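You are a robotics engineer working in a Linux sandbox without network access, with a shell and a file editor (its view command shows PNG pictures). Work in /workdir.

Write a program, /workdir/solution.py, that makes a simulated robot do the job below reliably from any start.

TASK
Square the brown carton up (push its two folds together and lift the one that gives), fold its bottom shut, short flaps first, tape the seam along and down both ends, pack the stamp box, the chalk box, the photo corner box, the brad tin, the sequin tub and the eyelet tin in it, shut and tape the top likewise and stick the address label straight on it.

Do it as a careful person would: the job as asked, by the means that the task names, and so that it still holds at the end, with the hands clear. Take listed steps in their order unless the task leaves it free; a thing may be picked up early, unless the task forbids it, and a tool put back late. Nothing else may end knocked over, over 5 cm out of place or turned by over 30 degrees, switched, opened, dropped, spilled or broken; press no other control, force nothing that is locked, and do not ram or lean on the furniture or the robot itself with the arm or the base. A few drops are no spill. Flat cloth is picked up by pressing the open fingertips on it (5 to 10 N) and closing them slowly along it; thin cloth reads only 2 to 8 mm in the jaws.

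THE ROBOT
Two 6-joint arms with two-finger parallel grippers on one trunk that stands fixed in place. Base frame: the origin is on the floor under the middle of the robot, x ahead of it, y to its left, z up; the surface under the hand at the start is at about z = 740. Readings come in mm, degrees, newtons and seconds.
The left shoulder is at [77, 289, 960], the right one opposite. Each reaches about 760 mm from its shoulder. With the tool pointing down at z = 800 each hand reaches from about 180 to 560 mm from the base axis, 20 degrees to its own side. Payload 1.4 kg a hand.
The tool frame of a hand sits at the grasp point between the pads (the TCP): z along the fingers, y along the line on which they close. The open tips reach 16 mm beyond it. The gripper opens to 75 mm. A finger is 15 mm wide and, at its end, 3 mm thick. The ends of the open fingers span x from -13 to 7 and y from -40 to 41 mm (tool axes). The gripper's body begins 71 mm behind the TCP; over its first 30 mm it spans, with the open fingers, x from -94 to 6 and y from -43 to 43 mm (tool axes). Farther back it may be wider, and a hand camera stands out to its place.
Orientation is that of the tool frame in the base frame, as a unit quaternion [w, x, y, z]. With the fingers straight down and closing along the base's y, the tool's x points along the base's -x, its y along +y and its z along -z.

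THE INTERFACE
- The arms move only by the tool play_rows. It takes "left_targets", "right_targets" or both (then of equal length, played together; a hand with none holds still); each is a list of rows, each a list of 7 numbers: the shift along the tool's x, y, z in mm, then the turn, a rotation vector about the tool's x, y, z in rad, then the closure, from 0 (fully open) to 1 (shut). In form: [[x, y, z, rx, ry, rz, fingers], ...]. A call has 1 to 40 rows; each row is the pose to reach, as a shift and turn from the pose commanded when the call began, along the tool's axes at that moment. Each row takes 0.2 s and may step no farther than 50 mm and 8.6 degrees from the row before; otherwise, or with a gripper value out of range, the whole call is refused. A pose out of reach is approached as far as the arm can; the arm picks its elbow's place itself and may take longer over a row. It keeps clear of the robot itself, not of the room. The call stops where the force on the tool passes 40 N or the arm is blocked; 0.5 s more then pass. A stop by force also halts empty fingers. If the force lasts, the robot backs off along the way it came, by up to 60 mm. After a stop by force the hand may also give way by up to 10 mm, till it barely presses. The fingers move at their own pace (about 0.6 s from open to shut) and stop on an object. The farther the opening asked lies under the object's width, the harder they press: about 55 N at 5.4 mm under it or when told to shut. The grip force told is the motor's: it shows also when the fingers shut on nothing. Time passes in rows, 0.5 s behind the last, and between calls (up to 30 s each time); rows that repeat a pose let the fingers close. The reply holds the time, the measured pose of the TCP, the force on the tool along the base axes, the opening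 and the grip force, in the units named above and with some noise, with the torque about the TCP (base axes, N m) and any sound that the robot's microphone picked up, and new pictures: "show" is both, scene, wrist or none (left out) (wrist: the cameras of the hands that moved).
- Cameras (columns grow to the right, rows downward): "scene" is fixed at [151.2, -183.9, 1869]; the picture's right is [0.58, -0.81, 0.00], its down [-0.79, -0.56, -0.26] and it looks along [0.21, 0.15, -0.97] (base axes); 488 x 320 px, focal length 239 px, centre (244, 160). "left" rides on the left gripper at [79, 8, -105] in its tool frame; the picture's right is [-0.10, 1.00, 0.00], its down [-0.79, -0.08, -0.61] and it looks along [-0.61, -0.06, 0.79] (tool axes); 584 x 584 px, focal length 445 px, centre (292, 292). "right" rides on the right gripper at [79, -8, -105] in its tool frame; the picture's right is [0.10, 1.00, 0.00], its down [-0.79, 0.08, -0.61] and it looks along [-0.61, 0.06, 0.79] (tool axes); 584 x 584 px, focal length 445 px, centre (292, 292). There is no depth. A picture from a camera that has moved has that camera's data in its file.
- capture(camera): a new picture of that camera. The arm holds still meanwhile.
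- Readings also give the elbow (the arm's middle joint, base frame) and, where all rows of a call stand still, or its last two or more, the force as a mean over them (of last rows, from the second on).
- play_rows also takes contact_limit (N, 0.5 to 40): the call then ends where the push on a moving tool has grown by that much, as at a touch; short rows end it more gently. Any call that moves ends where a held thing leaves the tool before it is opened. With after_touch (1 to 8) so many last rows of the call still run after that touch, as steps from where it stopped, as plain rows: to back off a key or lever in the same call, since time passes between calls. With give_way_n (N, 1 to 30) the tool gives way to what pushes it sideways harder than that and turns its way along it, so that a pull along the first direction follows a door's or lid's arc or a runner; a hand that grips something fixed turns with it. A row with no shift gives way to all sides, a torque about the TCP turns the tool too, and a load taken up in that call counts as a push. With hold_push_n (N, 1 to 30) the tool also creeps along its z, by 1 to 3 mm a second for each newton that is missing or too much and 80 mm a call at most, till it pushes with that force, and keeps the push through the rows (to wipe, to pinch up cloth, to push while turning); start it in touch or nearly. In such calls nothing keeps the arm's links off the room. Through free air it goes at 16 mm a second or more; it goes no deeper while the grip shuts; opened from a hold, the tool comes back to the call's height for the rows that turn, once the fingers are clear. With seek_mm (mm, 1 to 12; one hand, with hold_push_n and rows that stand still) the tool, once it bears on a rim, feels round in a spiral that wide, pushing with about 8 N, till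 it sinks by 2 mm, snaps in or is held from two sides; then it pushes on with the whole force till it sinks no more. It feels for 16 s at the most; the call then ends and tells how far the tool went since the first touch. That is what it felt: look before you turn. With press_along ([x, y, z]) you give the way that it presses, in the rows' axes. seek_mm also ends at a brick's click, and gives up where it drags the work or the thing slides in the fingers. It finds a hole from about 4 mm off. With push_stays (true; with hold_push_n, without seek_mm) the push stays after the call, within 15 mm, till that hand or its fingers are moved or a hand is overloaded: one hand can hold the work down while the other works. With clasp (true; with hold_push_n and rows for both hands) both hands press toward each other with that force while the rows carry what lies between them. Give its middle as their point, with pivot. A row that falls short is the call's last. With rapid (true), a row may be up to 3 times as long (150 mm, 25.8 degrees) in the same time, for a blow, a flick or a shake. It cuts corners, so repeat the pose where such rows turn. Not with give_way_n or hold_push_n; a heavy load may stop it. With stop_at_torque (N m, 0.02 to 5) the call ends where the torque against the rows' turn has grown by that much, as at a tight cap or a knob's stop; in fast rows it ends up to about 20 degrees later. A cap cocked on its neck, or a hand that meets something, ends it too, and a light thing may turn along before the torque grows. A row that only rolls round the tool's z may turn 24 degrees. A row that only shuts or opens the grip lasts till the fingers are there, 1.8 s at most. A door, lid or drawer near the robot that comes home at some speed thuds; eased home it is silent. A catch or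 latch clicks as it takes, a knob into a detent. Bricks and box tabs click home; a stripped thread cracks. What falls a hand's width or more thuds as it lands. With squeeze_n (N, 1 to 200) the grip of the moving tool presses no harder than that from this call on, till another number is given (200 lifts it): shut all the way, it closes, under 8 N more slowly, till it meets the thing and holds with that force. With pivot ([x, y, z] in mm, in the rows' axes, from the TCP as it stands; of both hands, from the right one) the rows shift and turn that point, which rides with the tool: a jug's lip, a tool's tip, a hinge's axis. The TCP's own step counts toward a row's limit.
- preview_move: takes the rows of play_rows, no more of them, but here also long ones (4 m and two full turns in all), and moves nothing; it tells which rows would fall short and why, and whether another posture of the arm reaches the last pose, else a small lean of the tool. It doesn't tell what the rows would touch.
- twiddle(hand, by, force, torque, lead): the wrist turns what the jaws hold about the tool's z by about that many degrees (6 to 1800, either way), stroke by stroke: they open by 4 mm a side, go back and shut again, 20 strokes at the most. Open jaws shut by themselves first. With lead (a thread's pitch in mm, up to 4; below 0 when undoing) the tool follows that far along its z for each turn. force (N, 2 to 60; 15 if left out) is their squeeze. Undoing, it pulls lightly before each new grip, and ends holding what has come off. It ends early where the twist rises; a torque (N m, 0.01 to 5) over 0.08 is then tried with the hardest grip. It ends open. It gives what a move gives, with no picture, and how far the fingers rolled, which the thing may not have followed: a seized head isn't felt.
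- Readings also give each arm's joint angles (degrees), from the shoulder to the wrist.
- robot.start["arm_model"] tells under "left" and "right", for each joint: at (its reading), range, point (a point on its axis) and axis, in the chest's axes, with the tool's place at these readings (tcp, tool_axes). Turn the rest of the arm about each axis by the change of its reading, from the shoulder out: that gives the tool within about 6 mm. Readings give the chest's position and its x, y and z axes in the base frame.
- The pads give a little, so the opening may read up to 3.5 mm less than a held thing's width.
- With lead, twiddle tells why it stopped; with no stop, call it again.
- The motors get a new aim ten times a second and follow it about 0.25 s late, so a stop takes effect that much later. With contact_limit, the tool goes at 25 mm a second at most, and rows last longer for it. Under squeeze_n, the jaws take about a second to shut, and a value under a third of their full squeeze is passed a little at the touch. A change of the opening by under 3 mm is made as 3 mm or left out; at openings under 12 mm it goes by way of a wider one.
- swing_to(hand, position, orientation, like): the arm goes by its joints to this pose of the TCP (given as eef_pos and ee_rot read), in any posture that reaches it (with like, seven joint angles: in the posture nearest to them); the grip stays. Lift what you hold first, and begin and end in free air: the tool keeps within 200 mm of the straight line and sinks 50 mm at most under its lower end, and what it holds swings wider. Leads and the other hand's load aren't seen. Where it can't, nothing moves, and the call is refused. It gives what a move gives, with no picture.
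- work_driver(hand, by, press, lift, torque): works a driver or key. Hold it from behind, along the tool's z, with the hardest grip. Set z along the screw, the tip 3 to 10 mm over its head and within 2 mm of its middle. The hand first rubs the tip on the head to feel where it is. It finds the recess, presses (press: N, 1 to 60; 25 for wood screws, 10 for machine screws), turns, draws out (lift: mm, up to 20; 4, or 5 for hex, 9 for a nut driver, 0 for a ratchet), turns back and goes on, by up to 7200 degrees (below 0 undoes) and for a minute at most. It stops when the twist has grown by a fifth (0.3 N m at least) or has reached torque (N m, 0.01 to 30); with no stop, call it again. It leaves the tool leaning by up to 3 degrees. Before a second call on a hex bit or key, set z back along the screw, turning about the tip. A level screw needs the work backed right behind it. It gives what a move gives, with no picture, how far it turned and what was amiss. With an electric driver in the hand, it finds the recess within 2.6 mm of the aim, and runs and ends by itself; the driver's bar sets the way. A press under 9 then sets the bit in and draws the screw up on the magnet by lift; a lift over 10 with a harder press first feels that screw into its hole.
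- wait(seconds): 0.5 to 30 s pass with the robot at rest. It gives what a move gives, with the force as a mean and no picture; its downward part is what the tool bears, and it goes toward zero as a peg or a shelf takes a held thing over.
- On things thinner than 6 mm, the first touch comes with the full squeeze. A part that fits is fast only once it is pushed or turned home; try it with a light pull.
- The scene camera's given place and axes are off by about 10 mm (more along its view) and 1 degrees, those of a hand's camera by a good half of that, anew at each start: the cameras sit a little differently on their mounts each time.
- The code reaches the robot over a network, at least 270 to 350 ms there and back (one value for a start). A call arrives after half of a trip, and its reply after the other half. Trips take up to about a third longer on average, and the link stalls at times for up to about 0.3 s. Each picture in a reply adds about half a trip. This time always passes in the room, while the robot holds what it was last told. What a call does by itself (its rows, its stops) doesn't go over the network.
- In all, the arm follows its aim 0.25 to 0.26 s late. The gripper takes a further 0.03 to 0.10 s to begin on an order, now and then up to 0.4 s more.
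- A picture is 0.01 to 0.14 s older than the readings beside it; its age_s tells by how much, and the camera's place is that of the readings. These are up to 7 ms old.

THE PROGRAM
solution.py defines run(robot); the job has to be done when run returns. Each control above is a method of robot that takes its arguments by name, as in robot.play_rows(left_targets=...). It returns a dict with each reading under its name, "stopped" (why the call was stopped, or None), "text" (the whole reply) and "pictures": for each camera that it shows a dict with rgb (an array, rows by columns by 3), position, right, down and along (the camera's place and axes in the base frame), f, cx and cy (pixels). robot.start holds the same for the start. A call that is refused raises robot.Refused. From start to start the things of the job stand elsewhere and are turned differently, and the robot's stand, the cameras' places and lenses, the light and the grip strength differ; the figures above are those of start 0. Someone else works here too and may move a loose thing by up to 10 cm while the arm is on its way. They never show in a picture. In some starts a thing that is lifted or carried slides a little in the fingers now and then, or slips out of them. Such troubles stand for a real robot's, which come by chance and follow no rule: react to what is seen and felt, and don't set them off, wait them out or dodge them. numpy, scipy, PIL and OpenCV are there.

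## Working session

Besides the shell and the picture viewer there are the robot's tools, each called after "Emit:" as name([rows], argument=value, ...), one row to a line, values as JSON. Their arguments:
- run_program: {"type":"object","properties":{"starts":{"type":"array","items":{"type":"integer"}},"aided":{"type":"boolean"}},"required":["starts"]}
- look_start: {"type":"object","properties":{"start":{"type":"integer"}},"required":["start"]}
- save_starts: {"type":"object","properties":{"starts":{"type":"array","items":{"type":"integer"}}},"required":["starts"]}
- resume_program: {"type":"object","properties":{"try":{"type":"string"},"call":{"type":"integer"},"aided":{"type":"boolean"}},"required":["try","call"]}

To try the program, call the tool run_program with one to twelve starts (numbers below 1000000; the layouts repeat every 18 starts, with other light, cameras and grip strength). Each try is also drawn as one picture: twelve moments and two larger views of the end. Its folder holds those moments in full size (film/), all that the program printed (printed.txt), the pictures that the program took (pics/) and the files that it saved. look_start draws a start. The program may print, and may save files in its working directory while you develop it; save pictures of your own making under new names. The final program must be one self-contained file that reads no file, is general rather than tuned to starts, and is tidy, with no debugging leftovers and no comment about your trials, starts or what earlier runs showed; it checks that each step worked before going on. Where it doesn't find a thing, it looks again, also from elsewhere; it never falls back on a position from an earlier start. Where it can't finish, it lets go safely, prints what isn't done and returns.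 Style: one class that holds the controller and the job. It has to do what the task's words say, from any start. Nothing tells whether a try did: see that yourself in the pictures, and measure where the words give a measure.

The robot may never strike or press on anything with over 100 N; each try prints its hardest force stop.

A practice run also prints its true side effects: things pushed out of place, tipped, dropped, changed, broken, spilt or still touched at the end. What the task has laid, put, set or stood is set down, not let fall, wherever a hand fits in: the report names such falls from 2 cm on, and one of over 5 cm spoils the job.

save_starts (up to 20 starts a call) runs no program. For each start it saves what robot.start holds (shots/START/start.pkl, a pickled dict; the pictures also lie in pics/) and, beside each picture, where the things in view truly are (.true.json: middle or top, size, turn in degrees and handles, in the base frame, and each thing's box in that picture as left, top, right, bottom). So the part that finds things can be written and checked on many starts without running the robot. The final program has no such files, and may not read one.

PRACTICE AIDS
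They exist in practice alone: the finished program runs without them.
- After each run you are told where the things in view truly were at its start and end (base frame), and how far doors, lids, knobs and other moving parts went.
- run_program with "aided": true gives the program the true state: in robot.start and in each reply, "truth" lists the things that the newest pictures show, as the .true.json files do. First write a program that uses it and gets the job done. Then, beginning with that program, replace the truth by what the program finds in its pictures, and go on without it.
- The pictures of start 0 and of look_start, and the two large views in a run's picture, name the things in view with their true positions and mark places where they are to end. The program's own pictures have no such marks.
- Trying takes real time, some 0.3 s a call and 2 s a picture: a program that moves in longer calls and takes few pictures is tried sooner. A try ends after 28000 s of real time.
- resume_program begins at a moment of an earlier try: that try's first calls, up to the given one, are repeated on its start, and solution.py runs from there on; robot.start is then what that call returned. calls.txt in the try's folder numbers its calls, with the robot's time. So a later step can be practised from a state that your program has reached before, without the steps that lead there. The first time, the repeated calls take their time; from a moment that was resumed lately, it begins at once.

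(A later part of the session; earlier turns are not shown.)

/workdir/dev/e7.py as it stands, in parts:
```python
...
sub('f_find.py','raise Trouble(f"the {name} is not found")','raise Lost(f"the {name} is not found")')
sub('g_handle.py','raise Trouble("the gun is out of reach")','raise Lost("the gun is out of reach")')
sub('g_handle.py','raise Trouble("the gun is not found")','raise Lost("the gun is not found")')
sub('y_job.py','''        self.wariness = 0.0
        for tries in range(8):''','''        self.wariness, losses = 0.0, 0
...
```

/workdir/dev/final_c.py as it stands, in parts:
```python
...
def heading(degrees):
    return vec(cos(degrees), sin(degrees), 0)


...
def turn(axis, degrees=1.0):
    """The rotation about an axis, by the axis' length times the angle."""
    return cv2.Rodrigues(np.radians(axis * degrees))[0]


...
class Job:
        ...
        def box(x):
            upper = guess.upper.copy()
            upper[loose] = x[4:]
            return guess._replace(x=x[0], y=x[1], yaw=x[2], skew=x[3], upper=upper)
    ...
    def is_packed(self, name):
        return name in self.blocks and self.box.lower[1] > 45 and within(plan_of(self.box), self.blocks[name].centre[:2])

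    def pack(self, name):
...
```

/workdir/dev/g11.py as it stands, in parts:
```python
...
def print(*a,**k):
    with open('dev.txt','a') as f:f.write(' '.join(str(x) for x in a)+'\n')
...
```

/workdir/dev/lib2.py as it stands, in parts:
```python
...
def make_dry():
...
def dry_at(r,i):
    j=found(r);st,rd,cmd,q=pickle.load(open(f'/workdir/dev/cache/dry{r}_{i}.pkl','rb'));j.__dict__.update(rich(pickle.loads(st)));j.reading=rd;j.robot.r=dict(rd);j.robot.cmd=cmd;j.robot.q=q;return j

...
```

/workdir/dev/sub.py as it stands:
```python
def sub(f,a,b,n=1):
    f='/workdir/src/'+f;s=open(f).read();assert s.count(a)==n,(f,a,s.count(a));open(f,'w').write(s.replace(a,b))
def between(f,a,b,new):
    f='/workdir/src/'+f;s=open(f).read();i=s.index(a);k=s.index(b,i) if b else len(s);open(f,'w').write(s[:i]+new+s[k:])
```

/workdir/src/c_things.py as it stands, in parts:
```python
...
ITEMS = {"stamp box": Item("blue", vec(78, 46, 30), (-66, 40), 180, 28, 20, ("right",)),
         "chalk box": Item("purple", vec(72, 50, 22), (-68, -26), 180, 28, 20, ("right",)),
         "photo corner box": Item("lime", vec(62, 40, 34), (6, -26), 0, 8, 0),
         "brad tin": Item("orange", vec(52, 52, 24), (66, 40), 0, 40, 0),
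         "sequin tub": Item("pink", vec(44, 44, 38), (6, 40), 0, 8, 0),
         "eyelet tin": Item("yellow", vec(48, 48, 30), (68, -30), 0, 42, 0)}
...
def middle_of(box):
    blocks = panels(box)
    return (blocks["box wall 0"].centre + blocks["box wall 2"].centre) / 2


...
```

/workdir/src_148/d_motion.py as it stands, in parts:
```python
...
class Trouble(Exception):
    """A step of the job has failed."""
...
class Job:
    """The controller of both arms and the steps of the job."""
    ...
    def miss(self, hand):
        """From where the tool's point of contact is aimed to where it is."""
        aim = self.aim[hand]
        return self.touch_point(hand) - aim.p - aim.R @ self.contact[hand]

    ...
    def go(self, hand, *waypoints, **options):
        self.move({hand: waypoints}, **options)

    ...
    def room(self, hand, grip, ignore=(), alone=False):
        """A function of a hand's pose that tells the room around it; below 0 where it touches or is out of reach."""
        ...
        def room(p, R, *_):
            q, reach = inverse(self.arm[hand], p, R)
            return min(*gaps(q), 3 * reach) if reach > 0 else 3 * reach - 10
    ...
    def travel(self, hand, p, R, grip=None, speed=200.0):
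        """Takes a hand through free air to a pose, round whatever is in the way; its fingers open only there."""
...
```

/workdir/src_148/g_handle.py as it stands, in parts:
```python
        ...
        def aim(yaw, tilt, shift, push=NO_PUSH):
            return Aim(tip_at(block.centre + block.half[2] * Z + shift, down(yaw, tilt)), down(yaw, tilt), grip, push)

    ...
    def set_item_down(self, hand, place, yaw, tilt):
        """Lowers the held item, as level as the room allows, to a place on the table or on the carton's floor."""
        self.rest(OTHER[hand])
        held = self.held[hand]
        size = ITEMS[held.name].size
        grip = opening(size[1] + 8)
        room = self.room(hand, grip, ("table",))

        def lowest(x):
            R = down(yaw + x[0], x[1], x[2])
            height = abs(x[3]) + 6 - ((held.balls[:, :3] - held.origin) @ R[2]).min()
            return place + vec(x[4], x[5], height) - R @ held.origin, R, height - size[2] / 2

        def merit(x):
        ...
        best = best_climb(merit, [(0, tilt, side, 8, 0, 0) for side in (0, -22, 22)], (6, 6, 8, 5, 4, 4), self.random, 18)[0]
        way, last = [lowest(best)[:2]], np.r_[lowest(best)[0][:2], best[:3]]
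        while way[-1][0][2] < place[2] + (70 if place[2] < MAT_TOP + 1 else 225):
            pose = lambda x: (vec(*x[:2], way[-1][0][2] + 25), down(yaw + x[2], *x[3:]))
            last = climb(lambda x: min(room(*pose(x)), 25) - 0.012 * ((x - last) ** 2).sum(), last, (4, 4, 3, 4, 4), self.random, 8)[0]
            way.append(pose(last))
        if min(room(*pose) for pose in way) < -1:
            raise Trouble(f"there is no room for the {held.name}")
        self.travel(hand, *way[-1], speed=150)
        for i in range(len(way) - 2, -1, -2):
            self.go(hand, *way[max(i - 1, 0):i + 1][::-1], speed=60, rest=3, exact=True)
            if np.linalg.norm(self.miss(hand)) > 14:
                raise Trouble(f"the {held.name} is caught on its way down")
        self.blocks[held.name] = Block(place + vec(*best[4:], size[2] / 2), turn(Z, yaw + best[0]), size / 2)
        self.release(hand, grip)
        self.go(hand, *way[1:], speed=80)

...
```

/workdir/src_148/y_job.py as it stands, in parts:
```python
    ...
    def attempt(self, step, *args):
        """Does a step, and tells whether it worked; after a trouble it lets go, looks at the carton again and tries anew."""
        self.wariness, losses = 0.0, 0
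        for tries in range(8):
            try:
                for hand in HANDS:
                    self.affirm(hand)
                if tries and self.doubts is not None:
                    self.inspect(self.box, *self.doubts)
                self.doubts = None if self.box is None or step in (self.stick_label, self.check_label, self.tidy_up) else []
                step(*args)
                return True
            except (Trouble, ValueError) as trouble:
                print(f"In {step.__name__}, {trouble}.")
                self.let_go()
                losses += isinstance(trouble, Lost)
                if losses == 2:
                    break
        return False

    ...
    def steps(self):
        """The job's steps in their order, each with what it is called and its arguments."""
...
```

View /workdir/v/a.png

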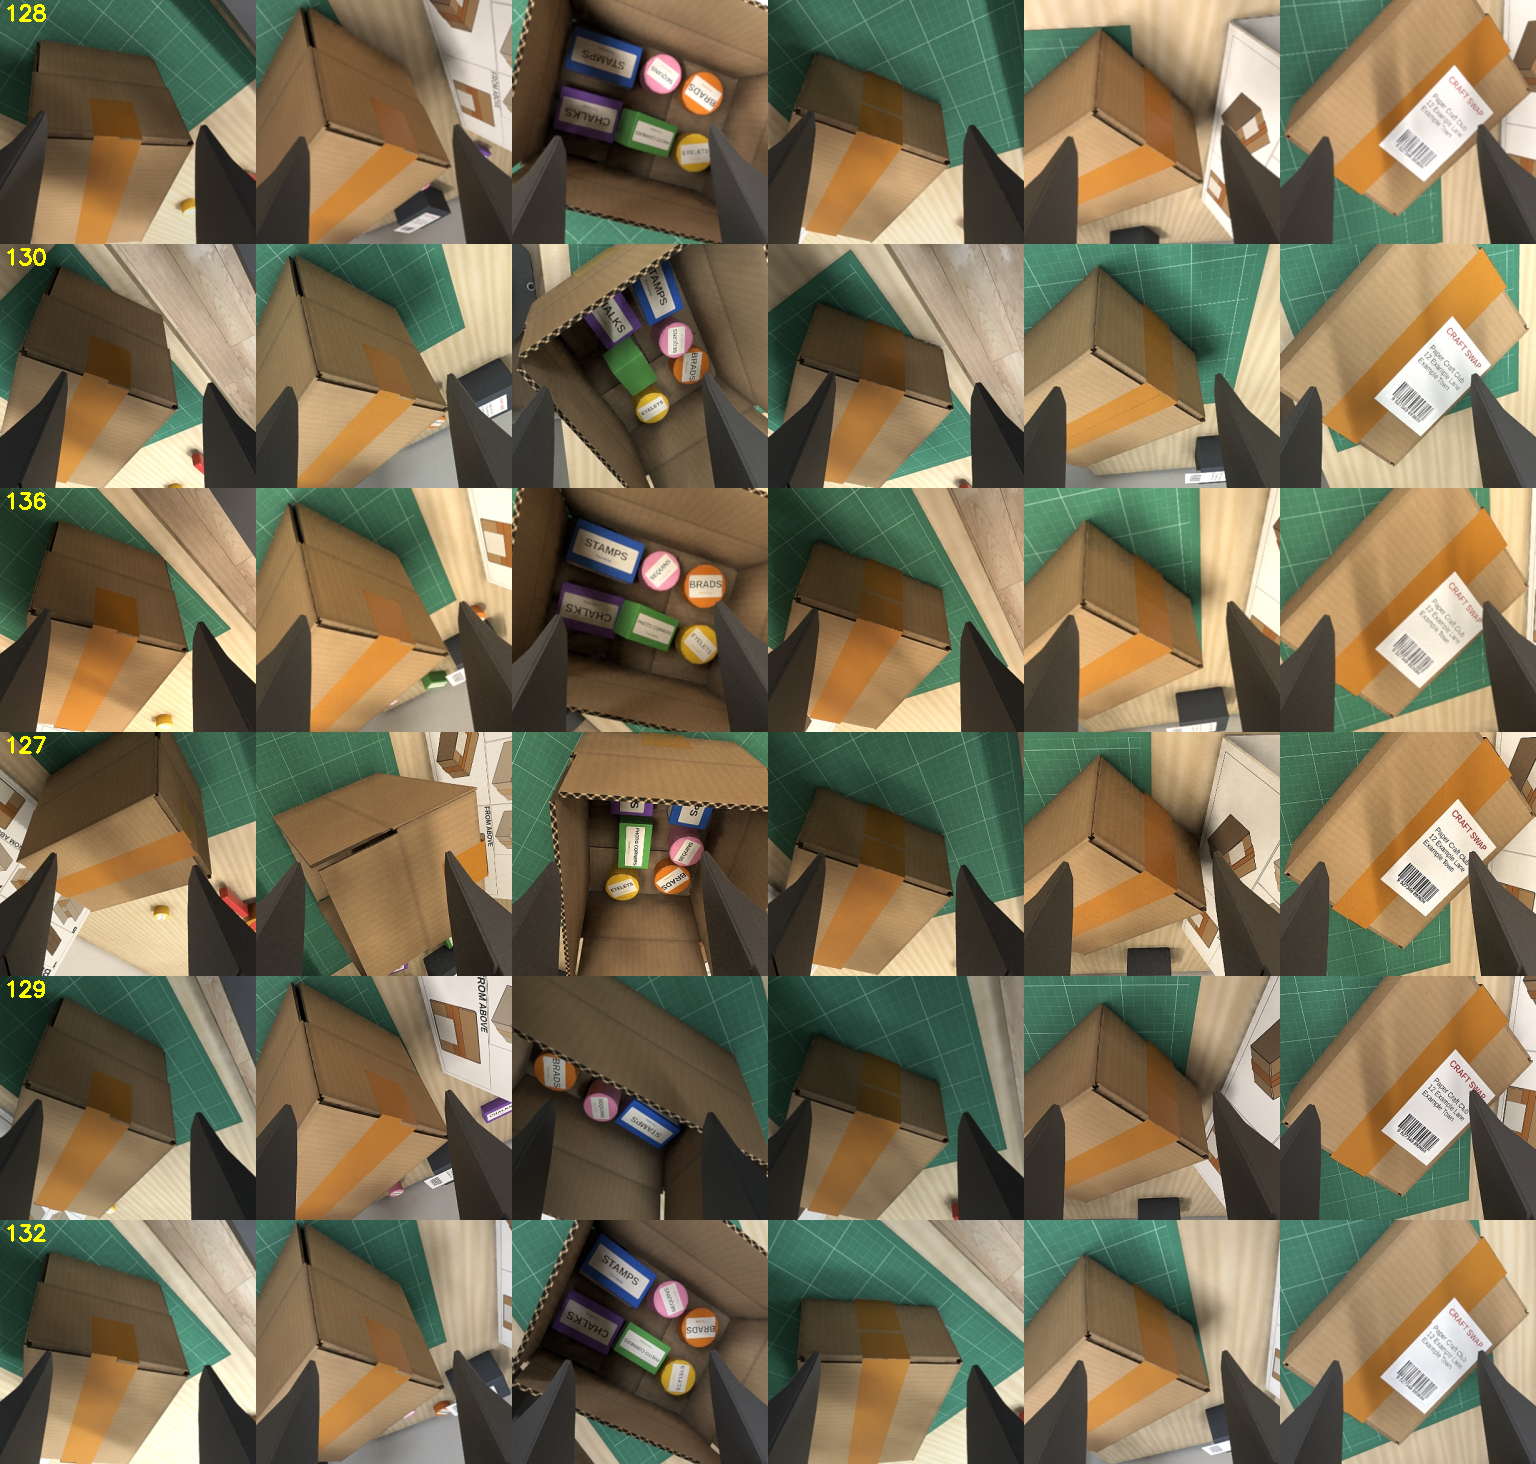

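```bash
cd /workdir/dev; grep -n "wariness\|self.grasps =" ../src/*.py | cut -c1-170; cat > e8.py <<'E'
exec(open('sub.py').read())
sub('g_handle.py','''        self.travel(hand, *way[-1], speed=150)
        for i in range(len(way) - 2, -1, -2):
            self.go(hand, *way[max(i - 1, 0):i + 1][::-1], speed=60, rest=3, exact=True)
            if np.linalg.norm(self.miss(hand)) > 14:
                raise Trouble(f"the {held.name} is caught on its way down")
''','''        beside = self.room(hand, grip, ("table", "box lower"))
        nudge = max((5 * min(self.catches, 3) * heading(a) for a in range(0, 360, 20)), key=lambda shift: beside(way[0][0] + shift, way[0][1]))
        way = [(p + nudge, R) for p, R in way]
        self.travel(hand, *way[-1], speed=150)
        for i in range(len(way) - 2, -1, -2):
            self.go(hand, *way[max(i - 1, 0):i + 1][::-1], speed=60, rest=3, exact=True)
            if np.linalg.norm(self.miss(hand)) > (30 if i < 2 and self.catches > 3 else 14):
                self.catches += 1
                raise Trouble(f"the {held.name} is caught on its way down")
''')
sub('g_handle.py','''        """Lowers the held item, as level as the room allows, to a place on the table or on the carton's floor."""
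''','''        """Lowers the held item, as level as the room allows, to a place on the table or on the carton's floor.

        After each catch it comes down a little farther to the side with most room; in the end it may rest on a neighbour.
        """
''')
sub('y_job.py','self.wariness, losses = 0.0, 0','self.wariness, self.catches, losses = 0.0, 0, 0')
E
python e8.py; sed -n '/def __init__/,/def read_pose/p' ../src/d_motion.py; cat > t8.py <<'E'
exec(open('lib2.py').read())
make_dry()
_tr=Job.travel
for r in map(int,sys.argv[1:]):
  for i in (18,21):
    base=None
    for c in (0,1,2,3):
        j=dry_at(r,i);j.catches=c;j.gun_goal=None;tag,f,*a=j.steps()[i];G=[]
        rel=Job.release
        def release(j,h,g):G.append((h,(j.aim[h].p+j.aim[h].R@j.held[h].origin-middle_of(j.box))@turn(Z,j.box.yaw)));rel(j,h,g)
        Job.release=release;f(*a);Job.release=rel;print(r,tag,c,G[-1][0],G[-1][1].round(),flush=True)
E
ls cache | grep -c "^dry"; ls cache | grep "^dry.*_18\.pkl" | tr '\n' ' '; (OMP_NUM_THREADS=1 timeout 45 python t8.py 5 2>&1 | tail -9) & (OMP_NUM_THREADS=1 timeout 45 python t8.py 2 2>&1 | tail -9); wait
```

```text
../src/d_motion.py:61:        self.doubts, self.grasps, self.wariness, self.drop = None, 0, 0.0, None
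../src/d_motion.py:196:                self.wariness += 4 * bool(short)
../src/d_motion.py:278:            found = [gap_to_blocks(balls, blocks), outreach(q) - 50, gap_to_robot(self.arm[hand], balls) - self.wariness]
../src/d_motion.py:280:                found += [gap_between(balls, theirs) - 15, gap_between(np.delete(balls, load, 0), led) - 20 - self.wariness]
../src/g_handle.py:128:            self.grasps = 0
../src/g_handle.py:142:            self.grasps = 0
../src/y_job.py:34:        self.wariness, losses = 0.0, 0
    def __init__(self, robot):
        self.robot = robot
        self.reading = dict(robot.start)
        self.random = np.random.default_rng(0)
        self.arm = dict(RATED)
        self.command = {hand: self.joints(hand) for hand in HANDS}
        self.lag = {hand: np.zeros(6) for hand in HANDS}
        self.trim = {hand: np.zeros(6) for hand in HANDS}
        self.held = {hand: NOTHING for hand in HANDS}
        self.contact = {hand: FINGERTIP for hand in HANDS}
        self.aim = {hand: Aim(*self.pose(hand), 0.0, NO_PUSH) for hand in HANDS}
        self.blocks = {"table": Block(vec(500, 0, TABLE - 100), np.eye(3), vec(900, 1500, 100))}
        self.mount, self.blind, self.cast = {}, {}, {}
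        self.doubts, self.grasps, self.wariness, self.drop = None, 0, 0.0, None
        self.mat = self.box = self.gun_home = self.gun_goal = self.label = self.taping_place = None
        self.steering = np.zeros(3)

    # ---------------------------------------------------------------- readings

    def read_pose(self, hand):
487
dry0_18.pkl dry10_18.pkl dry11_18.pkl dry12_18.pkl dry13_18.pkl dry14_18.pkl dry15_18.pkl dry16_18.pkl dry17_18.pkl dry1_18.pkl dry2_18.pkl dry3_18.pkl dry4_18.pkl dry5_18.pkl dry6_18.pkl dry7_18.pkl dry8_18.pkl dry9_18.pkl Traceback (most recent call last):
  File "/workdir/dev/t8.py", line 11, in <module>
    Job.release=release;f(*a);Job.release=rel;print(r,tag,c,G[-1][0],G[-1][1].round(),flush=True)
                                                            ~^^^^
IndexError: list index out of range
Traceback (most recent call last):
  File "/workdir/dev/t8.py", line 11, in <module>
    Job.release=release;f(*a);Job.release=rel;print(r,tag,c,G[-1][0],G[-1][1].round(),flush=True)
                                                            ~^^^^
IndexError: list index out of range
```

```bash
cd /workdir/dev; python - <<'E'
exec(open('sub.py').read())
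sub('d_motion.py','self.doubts, self.grasps, self.wariness, self.drop = None, 0, 0.0, None','self.doubts, self.grasps, self.catches, self.wariness, self.drop = None, 0, 0, 0.0, None')
E
cat > t8.py <<'E'
exec(open('lib2.py').read())
make_dry()
for r in map(int,sys.argv[1:]):
  for name in ('photo corner box','eyelet tin'):
    i=max(i for i in range(15,21) if not dry_at(r,i).is_packed(name))
    for c in (0,1,2,3):
        j=dry_at(r,i);j.catches=c;j.gun_goal=None;G=[]
        rel=Job.release
        def release(j,h,g):G.append((h,(j.aim[h].p+j.aim[h].R@j.held[h].origin-middle_of(j.box))@turn(Z,j.box.yaw)));rel(j,h,g)
        Job.release=release;j.pack(name);Job.release=rel;print(r,name,c,G[-1][0],G[-1][1].round(),flush=True)
E
(OMP_NUM_THREADS=1 timeout 45 python t8.py 5 2>&1 | tail -9) & (OMP_NUM_THREADS=1 timeout 45 python t8.py 2 2>&1 | tail -9); wait
```

```text
5 photo corner box 0 left [  8. -26. -18.]
5 photo corner box 1 left [ 10. -21. -18.]
5 photo corner box 2 left [ 10. -16. -18.]
5 photo corner box 3 left [ 11. -11. -18.]
5 eyelet tin 0 left [ 70. -30. -21.]
5 eyelet tin 1 left [ 69. -25. -21.]
5 eyelet tin 2 left [ 65. -21. -21.]
5 eyelet tin 3 left [ 63. -17. -21.]
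2 photo corner box 0 right [  8. -26. -19.]
2 photo corner box 1 right [ 10. -22. -19.]
2 photo corner box 2 right [ 13. -18. -19.]
2 photo corner box 3 right [ 15. -13. -19.]
2 eyelet tin 0 left [ 70. -30. -21.]
2 eyelet tin 1 left [ 74. -27. -21.]
2 eyelet tin 2 left [ 78. -23. -21.]
2 eyelet tin 3 left [ 82. -40. -21.]
```

```bash
cd /workdir/dev; python - <<'E'
exec(open('sub.py').read())
sub('g_handle.py','''        beside = self.room(hand, grip, ("table", "box lower"))
        nudge = max((5 * min(self.catches, 3) * heading(a) for a in range(0, 360, 20)), key=lambda shift: beside(way[0][0] + shift, way[0][1]))
''','''        past_walls, past_items = self.room(hand, grip, ("table", "box lower", *ITEMS)), self.room(hand, grip, ("table", "box"))
        nudges, (p, R) = [5 * min(self.catches, 3) * heading(a) for a in range(0, 360, 20)], way[0]
        nudge = max(nudges, key=lambda shift: min(past_walls(p + shift, R), 16) + min(past_items(p + shift, R), 20))
''')
E
sed -n '/def obstacles/,/def travel/p' ../src/d_motion.py; (OMP_NUM_THREADS=1 timeout 45 python t8.py 5 2>&1 | tail -9) & (OMP_NUM_THREADS=1 timeout 45 python t8.py 2 2>&1 | tail -9); wait
```

```text
    def obstacles(self, ignore=()):
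        return stacked([block for name, block in self.blocks.items() if not name.startswith(ignore)])

    def gauge(self, hand, grip, ignore=(), alone=False):
        """A function of a hand's joint angles that gives its gaps: to things, to the robot and, unless alone, to the other arm.

        The robot itself keeps the bare arms apart by their commands; a load hangs less surely than a hand.
        """
        other, bare, blocks = OTHER[hand], len(hand_balls(grip)), self.obstacles(ignore)
        own, load = np.vstack([hand_balls(grip), self.held[hand].balls]), slice(bare, -len(ARM_RADII))
        theirs, led = self.body(other), arm_balls(RATED[other], self.command[other], hand_balls(self.aim[other].grip))

        def gaps(q):
            balls = arm_balls(self.arm[hand], q, own)
            found = [gap_to_blocks(balls, blocks), outreach(q) - 50, gap_to_robot(self.arm[hand], balls) - self.wariness]
            if not alone:
                found += [gap_between(balls, theirs) - 15, gap_between(np.delete(balls, load, 0), led) - 20 - self.wariness]
                found += [gap_between(balls[load], theirs) - 35] if self.held[hand].name == "gun" else []
            return np.array(found)
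        return gaps

    def room(self, hand, grip, ignore=(), alone=False):
        """A function of a hand's pose that tells the room around it; below 0 where it touches or is out of reach."""
        gaps = self.gauge(hand, grip, ignore, alone)

        def room(p, R, *_):
            q, reach = inverse(self.arm[hand], p, R)
            return min(*gaps(q), 3 * reach) if reach > 0 else 3 * reach - 10
        return room

    def travel(self, hand, p, R, grip=None, speed=200.0):
5 photo corner box 0 left [  8. -26. -18.]
5 photo corner box 1 left [ 10. -21. -18.]
5 photo corner box 2 left [ 13. -17. -18.]
5 photo corner box 3 left [ 11. -11. -18.]
5 eyelet tin 0 left [ 70. -30. -21.]
5 eyelet tin 1 left [ 68. -26. -21.]
5 eyelet tin 2 left [ 78. -36. -21.]
5 eyelet tin 3 left [ 82. -40. -21.]
2 photo corner box 0 right [  8. -26. -19.]
2 photo corner box 1 right [ 13. -26. -19.]
2 photo corner box 2 right [ 17. -30. -19.]
2 photo corner box 3 right [ 19. -17. -19.]
2 eyelet tin 0 left [ 70. -30. -21.]
2 eyelet tin 1 left [ 68. -26. -21.]
2 eyelet tin 2 left [ 78. -36. -21.]
2 eyelet tin 3 left [ 82. -40. -21.]
```

```bash
cd /workdir; cat src/*.py > solution.py; python -c "
import runpy;runpy.run_path('solution.py');print('loads')"; cp solution.py dev/final_d.py; rm -rf src_149; cp -r src src_149; diff dev/final_c.py solution.py | cut -c1-170
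```

```text
loads
623c623
<         self.doubts, self.grasps, self.wariness, self.drop = None, 0, 0.0, None
---
>         self.doubts, self.grasps, self.catches, self.wariness, self.drop = None, 0, 0, 0.0, None
1368c1368,1371
<         """Lowers the held item, as level as the room allows, to a place on the table or on the carton's floor."""
---
>         """Lowers the held item, as level as the room allows, to a place on the table or on the carton's floor.
> 
>         After each catch it comes down a little farther to the side with most room; in the end it may rest on a neighbour.
>         """
1390a1394,1397
>         past_walls, past_items = self.room(hand, grip, ("table", "box lower", *ITEMS)), self.room(hand, grip, ("table", "box"))
>         nudges, (p, R) = [5 * min(self.catches, 3) * heading(a) for a in range(0, 360, 20)], way[0]
>         nudge = max(nudges, key=lambda shift: min(past_walls(p + shift, R), 16) + min(past_items(p + shift, R), 20))
>         way = [(p + nudge, R) for p, R in way]
1394c1401,1402
<             if np.linalg.norm(self.miss(hand)) > 14:
---
>             if np.linalg.norm(self.miss(hand)) > (30 if i < 2 and self.catches > 3 else 14):
>                 self.catches += 1
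2290c2298
<         self.wariness, losses = 0.0, 0
---
>         self.wariness, self.catches, losses = 0.0, 0, 0
```

Emit:
run_program(starts=[131,130,138,139,140,141,142,143,146,148,149,153])

```text
start 131: the program ran to its end; ended at 2096 s after 790 calls; force stops 0; side effects: none; picture: runs/149_start131/film.png
truly, at the start (base frame, mm): brown carton middle [386.0, 22.0, 743.0], turned -101.0 degrees; stamp box middle [375.0, -326.0, 755.0], turned 76.0 degrees; brown carton inside top [342.0, 30.0, 825.0], turned -101.0 degrees; chalk box middle [336.0, -433.0, 751.0], turned -77.0 degrees; photo corner box middle [589.0, 1.0, 758.0], turned -76.0 degrees; brad tin middle [458.0, -380.0, 752.0], turned -150.0 degrees; sequin tub middle [598.0, -255.0, 760.0], turned 132.0 degrees; eyelet tin middle [671.0, 257.0, 755.0], turned 134.0 degrees; address label middle [618.0, -450.0, 815.0], turned -94.0 degrees; red tape gun middle [421.0, 232.0, 769.0], turned 1.0 degrees; brown carton left bottom flap middle [306.0, 68.0, 750.0], turned to 0.0 degrees (shut 90.0, open 0.0); brown carton left wall middle [391.0, 51.0, 750.0], turned to 2.0 degrees (shut 90.0, open 0.0); brown carton front bottom flap middle [296.0, 39.0, 743.0], turned to 0.0 degrees (shut 90.0, open 0.0); brown carton right top flap middle [435.0, -182.0, 746.0], turned to -0.0 degrees (shut 90.0, open 0.0); brown carton back bottom flap middle [265.0, -118.0, 753.0], turned to 0.0 degrees (shut 90.0, open 0.0); brown carton back wall middle [355.0, -135.0, 753.0], turned to 178.0 degrees (shut 90.0, open 0.0)
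truly, at the end (base frame, mm): brown carton middle [392.0, 80.0, 794.0], turned 33.0 degrees; address label middle [455.0, -20.0, 846.0], turned -57.0 degrees; red tape gun middle [420.0, 229.0, 769.0], turned 1.0 degrees; brown carton left wall middle [343.0, -49.0, 794.0], turned to 89.8 degrees (shut 90.0, open 0.0); brown carton front top flap middle [414.0, 46.0, 844.0], turned to 90.1 degrees (shut 90.0, open 0.0); brown carton back top flap middle [459.0, -23.0, 844.0], turned to 90.1 degrees (shut 90.0, open 0.0); brown carton back wall middle [481.0, -57.0, 794.0], turned to 90.2 degrees (shut 90.0, open 0.0); brown carton right wall middle [531.0, 72.0, 794.0], turned to 89.8 degrees (shut 90.0, open 0.0); label feeder middle [644.0, -452.0, 777.0], turned -94.0 degrees
truly, parts that move: brown carton left bottom flap turns from 90 (shut) to 0 (open) degrees: 0 at the start, 0 to 155 on the way, 89.7 at the end; brown carton left wall turns from 90 (shut) to 0 (open) degrees: 2 at the start, 2 to 135 on the way, 89.8 at the end; brown carton front bottom flap turns from 90 (shut) to 0 (open) degrees: 0 at the start, -4 to 90.4 on the way, 90 at the end; brown carton right top flap turns from 90 (shut) to 0 (open) degrees: -0 at the start, -0 to 138.9 on the way, 89.9 at the end; brown carton back bottom flap turns from 90 (shut) to 0 (open) degrees: 0 at the start, -3.2 to 90.3 on the way, 90 at the end; brown carton back wall turns from 90 (shut) to 0 (open) degrees: 178 at the start, 45 to 178 on the way, 90.2 at the end; brown carton back top flap turns from 90 (shut) to 0 (open) degrees: 0 at the start, -0.2 to 90.3 on the way, 90.1 at the end; brown carton left top flap turns from 90 (shut) to 0 (open) degrees: 0 at the start, -0.3 to 139 on the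 way, 89.9 at the end
In pack, the eyelet tin is not between the fingers.
In fold_short_flaps, a move was stopped (a pose was out of reach).
In fold_long_flaps, a move was stopped (a pose was out of reach).
The carton is packed, taped and labelled.

start 130: the program ran to its end; ended at 1941 s after 701 calls; force stops 0; side effects: none; picture: runs/149_start130/film.png
truly, at the start (base frame, mm): brown carton middle [431.0, 120.0, 743.0], turned -91.0 degrees; stamp box middle [368.0, -372.0, 755.0], turned -114.0 degrees; brown carton inside top [386.0, 121.0, 825.0], turned -91.0 degrees; chalk box middle [536.0, -197.0, 751.0], turned -91.0 degrees; photo corner box middle [649.0, 14.0, 758.0], turned -108.0 degrees; brad tin middle [497.0, -379.0, 752.0], turned -57.0 degrees; sequin tub middle [464.0, -174.0, 759.0], turned 63.0 degrees; eyelet tin middle [569.0, 547.0, 755.0], turned 162.0 degrees; address label middle [600.0, -330.0, 815.0], turned -92.0 degrees; brown carton left bottom flap middle [344.0, 153.0, 750.0], turned to 0.0 degrees (shut 90.0, open 0.0); brown carton front bottom flap middle [339.0, 123.0, 743.0], turned to 0.0 degrees (shut 90.0, open 0.0); brown carton right bottom flap middle [339.0, -67.0, 746.0], turned to -0.0 degrees (shut 90.0, open 0.0); brown carton left wall middle [431.0, 150.0, 750.0], turned to 2.0 degrees (shut 90.0, open 0.0); brown carton right wall middle [426.0, -70.0, 746.0], turned to 2.0 degrees (shut 90.0, open 0.0); brown carton back bottom flap middle [335.0, -37.0, 753.0], turned to 0.0 degrees (shut 90.0, open 0.0); brown carton back wall middle [427.0, -40.0, 753.0], turned to 178.0 degrees (shut 90.0, open 0.0)
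truly, at the end (base frame, mm): brown carton middle [481.0, -76.0, 794.0], turned -152.0 degrees; address label middle [458.0, -43.0, 846.0], turned -62.0 degrees; red tape gun middle [468.0, 403.0, 769.0], turned 7.0 degrees; brown carton right wall middle [343.0, -56.0, 794.0], turned to 89.7 degrees (shut 90.0, open 0.0); brown carton back wall middle [403.0, 68.0, 794.0], turned to 90.3 degrees (shut 90.0, open 0.0); brown carton back top flap middle [423.0, 32.0, 845.0], turned to 89.9 degrees (shut 90.0, open 0.0); brown carton front top flap middle [462.0, -40.0, 844.0], turned to 90.2 degrees (shut 90.0, open 0.0); label feeder middle [626.0, -331.0, 777.0], turned -92.0 degrees; brown carton left wall middle [541.0, 49.0, 794.0], turned to 89.7 degrees (shut 90.0, open 0.0)
truly, parts that move: brown carton left bottom flap turns from 90 (shut) to 0 (open) degrees: 0 at the start, -0.2 to 155 on the way, 89.7 at the end; brown carton front bottom flap turns from 90 (shut) to 0 (open) degrees: 0 at the start, -5.7 to 90.4 on the way, 90 at the end; brown carton right bottom flap turns from 90 (shut) to 0 (open) degrees: -0 at the start, -0 to 147 on the way, 89.7 at the end; brown carton left wall turns from 90 (shut) to 0 (open) degrees: 2 at the start, 2 to 135 on the way, 89.7 at the end; brown carton right wall turns from 90 (shut) to 0 (open) degrees: 2 at the start, 2 to 135 on the way, 89.7 at the end; brown carton back bottom flap turns from 90 (shut) to 0 (open) degrees: 0 at the start, -5.3 to 90.3 on the way, 90 at the end; brown carton back wall turns from 90 (shut) to 0 (open) degrees: 178 at the start, 45 to 178 on the way, 90.3 at the end; brown carton left top flap turns from 90 (shut) to 0 (open) degrees: 0 at the start, 0 to 139 on the way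, 89.9 at the end
The carton is packed, taped and labelled.

start 138: the program ran to its end; ended at 2116 s after 783 calls; force stops 1, the hardest at 40 N; side effects: none; picture: runs/149_start138/film.png
truly, at the start (base frame, mm): stamp box middle [353.0, -275.0, 755.0], turned 127.0 degrees; brown carton inside top [491.0, 105.0, 825.0], turned -117.0 degrees; chalk box middle [351.0, -366.0, 751.0], turned -7.0 degrees; photo corner box middle [447.0, -244.0, 757.0], turned -142.0 degrees; brad tin middle [480.0, -356.0, 752.0], turned -13.0 degrees; sequin tub middle [553.0, -240.0, 759.0], turned 161.0 degrees; eyelet tin middle [670.0, 567.0, 755.0], turned 40.0 degrees; address label middle [653.0, -304.0, 815.0], turned -78.0 degrees; brown carton back bottom flap middle [378.0, -17.0, 753.0], turned to 0.0 degrees (shut 90.0, open 0.0); brown carton right bottom flap middle [368.0, -46.0, 746.0], turned to -0.0 degrees (shut 90.0, open 0.0); brown carton right wall middle [446.0, -85.0, 746.0], turned to 2.0 degrees (shut 90.0, open 0.0); brown carton back wall middle [460.0, -58.0, 753.0], turned to 178.0 degrees (shut 90.0, open 0.0); brown carton front bottom flap middle [450.0, 126.0, 743.0], turned to 0.0 degrees (shut 90.0, open 0.0); brown carton left bottom flap middle [467.0, 151.0, 750.0], turned to 0.0 degrees (shut 90.0, open 0.0); brown carton right top flap middle [525.0, -124.0, 746.0], turned to -0.0 degrees (shut 90.0, open 0.0); brown carton back top flap middle [542.0, -99.0, 753.0], turned to 0.0 degrees (shut 90.0, open 0.0)
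truly, at the end (base frame, mm): brown carton middle [402.0, 90.0, 794.0], turned 31.0 degrees; address label middle [461.0, -17.0, 846.0], turned -60.0 degrees; red tape gun middle [513.0, 397.0, 769.0], turned -8.0 degrees; brown carton front top flap middle [423.0, 55.0, 844.0], turned to 90.1 degrees (shut 90.0, open 0.0); brown carton left wall middle [348.0, -38.0, 794.0], turned to 89.7 degrees (shut 90.0, open 0.0); brown carton back top flap middle [465.0, -16.0, 844.0], turned to 90.3 degrees (shut 90.0, open 0.0); brown carton back wall middle [486.0, -50.0, 794.0], turned to 90.3 degrees (shut 90.0, open 0.0)
truly, parts that move: brown carton back bottom flap turns from 90 (shut) to 0 (open) degrees: 0 at the start, -8.4 to 90.3 on the way, 90 at the end; brown carton right bottom flap turns from 90 (shut) to 0 (open) degrees: -0 at the start, -0 to 146.8 on the way, 89.7 at the end; brown carton right wall turns from 90 (shut) to 0 (open) degrees: 2 at the start, 2 to 135 on the way, 89.7 at the end; brown carton back wall turns from 90 (shut) to 0 (open) degrees: 178 at the start, 45 to 178 on the way, 90.3 at the end; brown carton front bottom flap turns from 90 (shut) to 0 (open) degrees: 0 at the start, -7.7 to 90.3 on the way, 90 at the end; brown carton left bottom flap turns from 90 (shut) to 0 (open) degrees: 0 at the start, 0 to 150.4 on the way, 89.7 at the end; brown carton right top flap turns from 90 (shut) to 0 (open) degrees: -0 at the start, -0 to 138.9 on the way, 90 at the end; brown carton back top flap turns from 90 (shut) to 0 (open) degrees: 0 at the start, -0.3 to 90.3 on the way, 90.3 at the end
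In tape_seam, a move was stopped (stopped in row 1 (left hand): the force on the tool passed its limit at 40 N (the readings are from after the stop); the commanded pose is now the measured one).
The carton is packed, taped and labelled.

start 139: the program ran to its end; ended at 1936 s after 722 calls; force stops 0; side effects: none; picture: runs/149_start139/film.png
truly, at the start (base frame, mm): brown carton middle [425.0, 170.0, 743.0], turned -90.0 degrees; stamp box middle [331.0, -165.0, 756.0], turned -69.0 degrees; brown carton inside top [380.0, 170.0, 825.0], turned -90.0 degrees; chalk box middle [490.0, -179.0, 751.0], turned -44.0 degrees; photo corner box middle [358.0, -383.0, 757.0], turned -137.0 degrees; brad tin middle [370.0, -288.0, 752.0], turned 91.0 degrees; sequin tub middle [595.0, -206.0, 759.0], turned 71.0 degrees; eyelet tin middle [623.0, 488.0, 755.0], turned -158.0 degrees; address label middle [545.0, -308.0, 815.0], turned -90.0 degrees; brown carton left bottom flap middle [337.0, 200.0, 750.0], turned to 0.0 degrees (shut 90.0, open 0.0); brown carton front bottom flap middle [334.0, 170.0, 743.0], turned to 0.0 degrees (shut 90.0, open 0.0); brown carton left wall middle [425.0, 200.0, 750.0], turned to 2.0 degrees (shut 90.0, open 0.0); brown carton right bottom flap middle [338.0, -20.0, 746.0], turned to -0.0 degrees (shut 90.0, open 0.0); brown carton back bottom flap middle [334.0, 10.0, 753.0], turned to 0.0 degrees (shut 90.0, open 0.0); brown carton left top flap middle [512.0, 200.0, 750.0], turned to 0.0 degrees (shut 90.0, open 0.0); brown carton front top flap middle [516.0, 170.0, 743.0], turned to 0.0 degrees (shut 90.0, open 0.0)
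truly, at the end (base frame, mm): brown carton middle [390.0, 116.0, 794.0], turned 32.0 degrees; address label middle [452.0, 13.0, 846.0], turned -58.0 degrees; red tape gun middle [449.0, 371.0, 769.0], turned -1.0 degrees; brown carton front top flap middle [412.0, 81.0, 844.0], turned to 90.1 degrees (shut 90.0, open 0.0); label feeder middle [571.0, -308.0, 777.0], turned -90.0 degrees; brown carton left top flap middle [373.0, 9.0, 841.0], turned to 90.0 degrees (shut 90.0, open 0.0); brown carton left wall middle [339.0, -13.0, 794.0], turned to 89.7 degrees (shut 90.0, open 0.0); brown carton back top flap middle [456.0, 12.0, 844.0], turned to 90.3 degrees (shut 90.0, open 0.0); brown carton back wall middle [478.0, -22.0, 794.0], turned to 90.3 degrees (shut 90.0, open 0.0)
truly, parts that move: brown carton left bottom flap turns from 90 (shut) to 0 (open) degrees: 0 at the start, -0.1 to 149.5 on the way, 89.7 at the end; brown carton front bottom flap turns from 90 (shut) to 0 (open) degrees: 0 at the start, -1.6 to 90.3 on the way, 90 at the end; brown carton left wall turns from 90 (shut) to 0 (open) degrees: 2 at the start, 2 to 135 on the way, 89.7 at the end; brown carton right bottom flap turns from 90 (shut) to 0 (open) degrees: -0 at the start, -0 to 147 on the way, 89.7 at the end; brown carton back bottom flap turns from 90 (shut) to 0 (open) degrees: 0 at the start, -1.5 to 90.3 on the way, 90 at the end; brown carton left top flap turns from 90 (shut) to 0 (open) degrees: 0 at the start, -0.6 to 139 on the way, 90 at the end; brown carton front top flap turns from 90 (shut) to 0 (open) degrees: 0 at the start, -0.6 to 90.3 on the way, 90.1 at the end; brown carton right wall turns from 90 (shut) to 0 (open) degrees: 2 at the start, 2 to 135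 on the way, 89.7 at the end
The carton is packed, taped and labelled.

start 140: the program ran to its end; ended at 2014 s after 735 calls; force stops 0; side effects: none; picture: runs/149_start140/film.png
truly, at the start (base frame, mm): brown carton middle [490.0, 121.0, 743.0], turned -101.0 degrees; stamp box middle [443.0, -290.0, 755.0], turned -103.0 degrees; brown carton inside top [446.0, 130.0, 825.0], turned -101.0 degrees; chalk box middle [474.0, -189.0, 752.0], turned -35.0 degrees; photo corner box middle [579.0, -196.0, 758.0], turned -158.0 degrees; brad tin middle [372.0, -446.0, 752.0], turned -86.0 degrees; sequin tub middle [525.0, -338.0, 759.0], turned 179.0 degrees; eyelet tin middle [694.0, 460.0, 755.0], turned 10.0 degrees; address label middle [610.0, -375.0, 815.0], turned -91.0 degrees; brown carton right bottom flap middle [368.0, -49.0, 746.0], turned to -0.0 degrees (shut 90.0, open 0.0); brown carton right wall middle [454.0, -66.0, 746.0], turned to 2.0 degrees (shut 90.0, open 0.0); brown carton back bottom flap middle [370.0, -19.0, 753.0], turned to 0.0 degrees (shut 90.0, open 0.0); brown carton front bottom flap middle [400.0, 138.0, 743.0], turned to 0.0 degrees (shut 90.0, open 0.0); brown carton back wall middle [460.0, -36.0, 753.0], turned to 178.0 degrees (shut 90.0, open 0.0); brown carton left bottom flap middle [410.0, 167.0, 750.0], turned to 0.0 degrees (shut 90.0, open 0.0); brown carton right top flap middle [540.0, -82.0, 746.0], turned to -0.0 degrees (shut 90.0, open 0.0)
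truly, at the end (base frame, mm): brown carton middle [482.0, -58.0, 794.0], turned -151.0 degrees; address label middle [459.0, -14.0, 846.0], turned -61.0 degrees; brown carton back wall middle [403.0, 86.0, 794.0], turned to 90.2 degrees (shut 90.0, open 0.0); brown carton back top flap middle [423.0, 50.0, 844.0], turned to 90.1 degrees (shut 90.0, open 0.0); red tape gun middle [533.0, 330.0, 769.0], turned -2.0 degrees; brown carton right wall middle [345.0, -40.0, 794.0], turned to 89.8 degrees (shut 90.0, open 0.0); brown carton front top flap middle [463.0, -22.0, 844.0], turned to 90.3 degrees (shut 90.0, open 0.0); brown carton back bottom flap middle [423.0, 50.0, 743.0], turned to 90.0 degrees (shut 90.0, open 0.0); label feeder middle [636.0, -376.0, 777.0], turned -91.0 degrees; brown carton left wall middle [541.0, 68.0, 794.0], turned to 89.8 degrees (shut 90.0, open 0.0)
truly, parts that move: brown carton right bottom flap turns from 90 (shut) to 0 (open) degrees: -0 at the start, -0 to 141.3 on the way, 89.7 at the end; brown carton right wall turns from 90 (shut) to 0 (open) degrees: 2 at the start, 2 to 135 on the way, 89.8 at the end; brown carton back bottom flap turns from 90 (shut) to 0 (open) degrees: 0 at the start, -2.9 to 90.3 on the way, 90 at the end; brown carton front bottom flap turns from 90 (shut) to 0 (open) degrees: 0 at the start, -5 to 90.2 on the way, 90 at the end; brown carton back wall turns from 90 (shut) to 0 (open) degrees: 178 at the start, 45 to 178 on the way, 90.2 at the end; brown carton left bottom flap turns from 90 (shut) to 0 (open) degrees: 0 at the start, 0 to 154.1 on the way, 89.7 at the end; brown carton right top flap turns from 90 (shut) to 0 (open) degrees: -0 at the start, -0.4 to 139 on the way, 90 at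 the end; brown carton left wall turns from 90 (shut) to 0 (open) degrees: 2 at the start, 2 to 135 on the way, 89.8 at the end
The carton is packed, taped and labelled.

start 141: the program ran to its end; ended at 1954 s after 713 calls; force stops 1, the hardest at 40 N; side effects: none; picture: runs/149_start141/film.png
truly, at the start (base frame, mm): brown carton middle [472.0, 37.0, 743.0], turned -79.0 degrees; stamp box middle [415.0, -396.0, 755.0], turned -94.0 degrees; brown carton inside top [429.0, 29.0, 825.0], turned -79.0 degrees; chalk box middle [637.0, -282.0, 751.0], turned 91.0 degrees; photo corner box middle [495.0, -282.0, 757.0], turned -118.0 degrees; brad tin middle [481.0, -530.0, 752.0], turned -146.0 degrees; sequin tub middle [560.0, -465.0, 759.0], turned -102.0 degrees; eyelet tin middle [629.0, 436.0, 755.0], turned -117.0 degrees; address label middle [685.0, -430.0, 815.0], turned -74.0 degrees; brown carton left bottom flap middle [381.0, 51.0, 750.0], turned to 0.0 degrees (shut 90.0, open 0.0); brown carton front bottom flap middle [383.0, 20.0, 743.0], turned to 0.0 degrees (shut 90.0, open 0.0); brown carton back bottom flap middle [412.0, -137.0, 753.0], turned to 0.0 degrees (shut 90.0, open 0.0); brown carton left wall middle [467.0, 67.0, 750.0], turned to 2.0 degrees (shut 90.0, open 0.0); brown carton back wall middle [502.0, -120.0, 753.0], turned to 178.0 degrees (shut 90.0, open 0.0); brown carton left top flap middle [553.0, 83.0, 750.0], turned to 0.0 degrees (shut 90.0, open 0.0); brown carton front top flap middle [562.0, 54.0, 743.0], turned to 0.0 degrees (shut 90.0, open 0.0)
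truly, at the end (base frame, mm): brown carton middle [406.0, 81.0, 794.0], turned 29.0 degrees; address label middle [461.0, -22.0, 847.0], turned -59.0 degrees; brown carton left wall middle [349.0, -45.0, 794.0], turned to 89.7 degrees (shut 90.0, open 0.0); brown carton front top flap middle [426.0, 45.0, 844.0], turned to 90.1 degrees (shut 90.0, open 0.0); brown carton back top flap middle [467.0, -26.0, 844.0], turned to 90.2 degrees (shut 90.0, open 0.0); brown carton back wall middle [487.0, -62.0, 794.0], turned to 90.3 degrees (shut 90.0, open 0.0); brown carton right top flap middle [508.0, 44.0, 841.0], turned to 90.0 degrees (shut 90.0, open 0.0); red tape gun middle [600.0, 305.0, 769.0], turned -3.0 degrees; brown carton right wall middle [544.0, 64.0, 794.0], turned to 89.7 degrees (shut 90.0, open 0.0)
truly, parts that move: brown carton left bottom flap turns from 90 (shut) to 0 (open) degrees: 0 at the start, 0 to 154.3 on the way, 89.7 at the end; brown carton front bottom flap turns from 90 (shut) to 0 (open) degrees: 0 at the start, -5.8 to 90.3 on the way, 90 at the end; brown carton back bottom flap turns from 90 (shut) to 0 (open) degrees: 0 at the start, -2.8 to 90.3 on the way, 90 at the end; brown carton left wall turns from 90 (shut) to 0 (open) degrees: 2 at the start, 2 to 135 on the way, 89.7 at the end; brown carton back wall turns from 90 (shut) to 0 (open) degrees: 178 at the start, 45 to 178 on the way, 90.3 at the end; brown carton left top flap turns from 90 (shut) to 0 (open) degrees: 0 at the start, -0.6 to 139 on the way, 90 at the end; brown carton front top flap turns from 90 (shut) to 0 (open) degrees: 0 at the start, -0.6 to 90.3 on the way, 90.1 at the end; brown carton back top flap turns from 90 (shut) to 0 (open) degrees: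 0 at the start, 0 to 90.3 on the way, 90.2 at the end
In tape_seam, the tape does not stick.
In tape_seam, a move was stopped (stopped in row 2 (left hand): the force on the tool passed its limit at 40 N (the readings are from after the stop); the commanded pose is now the measured one).
The carton is packed, taped and labelled.

start 142: the program ran to its end; ended at 1581 s after 619 calls; force stops 0; side effects: swap stamps was dropped, not set down; stamp box was let fall 12 cm into its place; picture: runs/149_start142/film.png
truly, at the start (base frame, mm): brown carton middle [442.0, 60.0, 743.0], turned -98.0 degrees; stamp box middle [303.0, -273.0, 755.0], turned -13.0 degrees; brown carton inside top [398.0, 67.0, 825.0], turned -98.0 degrees; chalk box middle [409.0, -263.0, 752.0], turned 91.0 degrees; photo corner box middle [631.0, -279.0, 757.0], turned -57.0 degrees; brad tin middle [383.0, -420.0, 752.0], turned -87.0 degrees; sequin tub middle [600.0, -182.0, 760.0], turned -162.0 degrees; eyelet tin middle [598.0, 393.0, 755.0], turned -142.0 degrees; address label middle [504.0, -451.0, 815.0], turned -124.0 degrees; brown carton left bottom flap middle [360.0, 103.0, 750.0], turned to 0.0 degrees (shut 90.0, open 0.0); brown carton front bottom flap middle [352.0, 74.0, 743.0], turned to 0.0 degrees (shut 90.0, open 0.0); brown carton right bottom flap middle [328.0, -115.0, 746.0], turned to -0.0 degrees (shut 90.0, open 0.0); brown carton right wall middle [414.0, -128.0, 746.0], turned to 2.0 degrees (shut 90.0, open 0.0); brown carton back bottom flap middle [328.0, -85.0, 753.0], turned to 0.0 degrees (shut 90.0, open 0.0); brown carton back wall middle [419.0, -98.0, 753.0], turned to 178.0 degrees (shut 90.0, open 0.0);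 brown carton left wall middle [447.0, 90.0, 750.0], turned to 2.0 degrees (shut 90.0, open 0.0)
truly, at the end (base frame, mm): brown carton middle [321.0, -30.0, 794.0], turned 120.0 degrees; stamp box middle [317.0, -177.0, 764.0], turned -12.0 degrees; chalk box middle [409.0, -263.0, 752.0], turned 91.0 degrees; photo corner box middle [631.0, -279.0, 757.0], turned -57.0 degrees; brad tin middle [383.0, -420.0, 752.0], turned -87.0 degrees; sequin tub middle [484.0, -328.0, 759.0], turned -101.0 degrees; eyelet tin middle [598.0, 393.0, 755.0], turned -142.0 degrees; address label middle [504.0, -451.0, 815.0], turned -124.0 degrees; brown carton right top flap middle [334.0, 109.0, 881.0], turned to 1.2 degrees (shut 90.0, open 0.0); brown carton right wall middle [334.0, 110.0, 794.0], turned to 87.6 degrees (shut 90.0, open 0.0); red tape gun middle [465.0, 266.0, 769.0], turned 2.0 degrees; brown carton front top flap middle [321.0, -30.0, 885.0], turned to 0.1 degrees (shut 90.0, open 0.0); brown carton left top flap middle [446.0, -83.0, 881.0], turned to 0.8 degrees (shut 90.0, open 0.0); label feeder middle [526.0, -465.0, 777.0], turned -124.0 degrees; brown carton back top flap middle [459.0, 57.0, 885.0], turned to -0.2 degrees (shut 90.0, open 0.0); brown carton left wall middle [447.0, -83.0, 794.0], turned to 87.6 degrees (shut 90.0, open 0.0)
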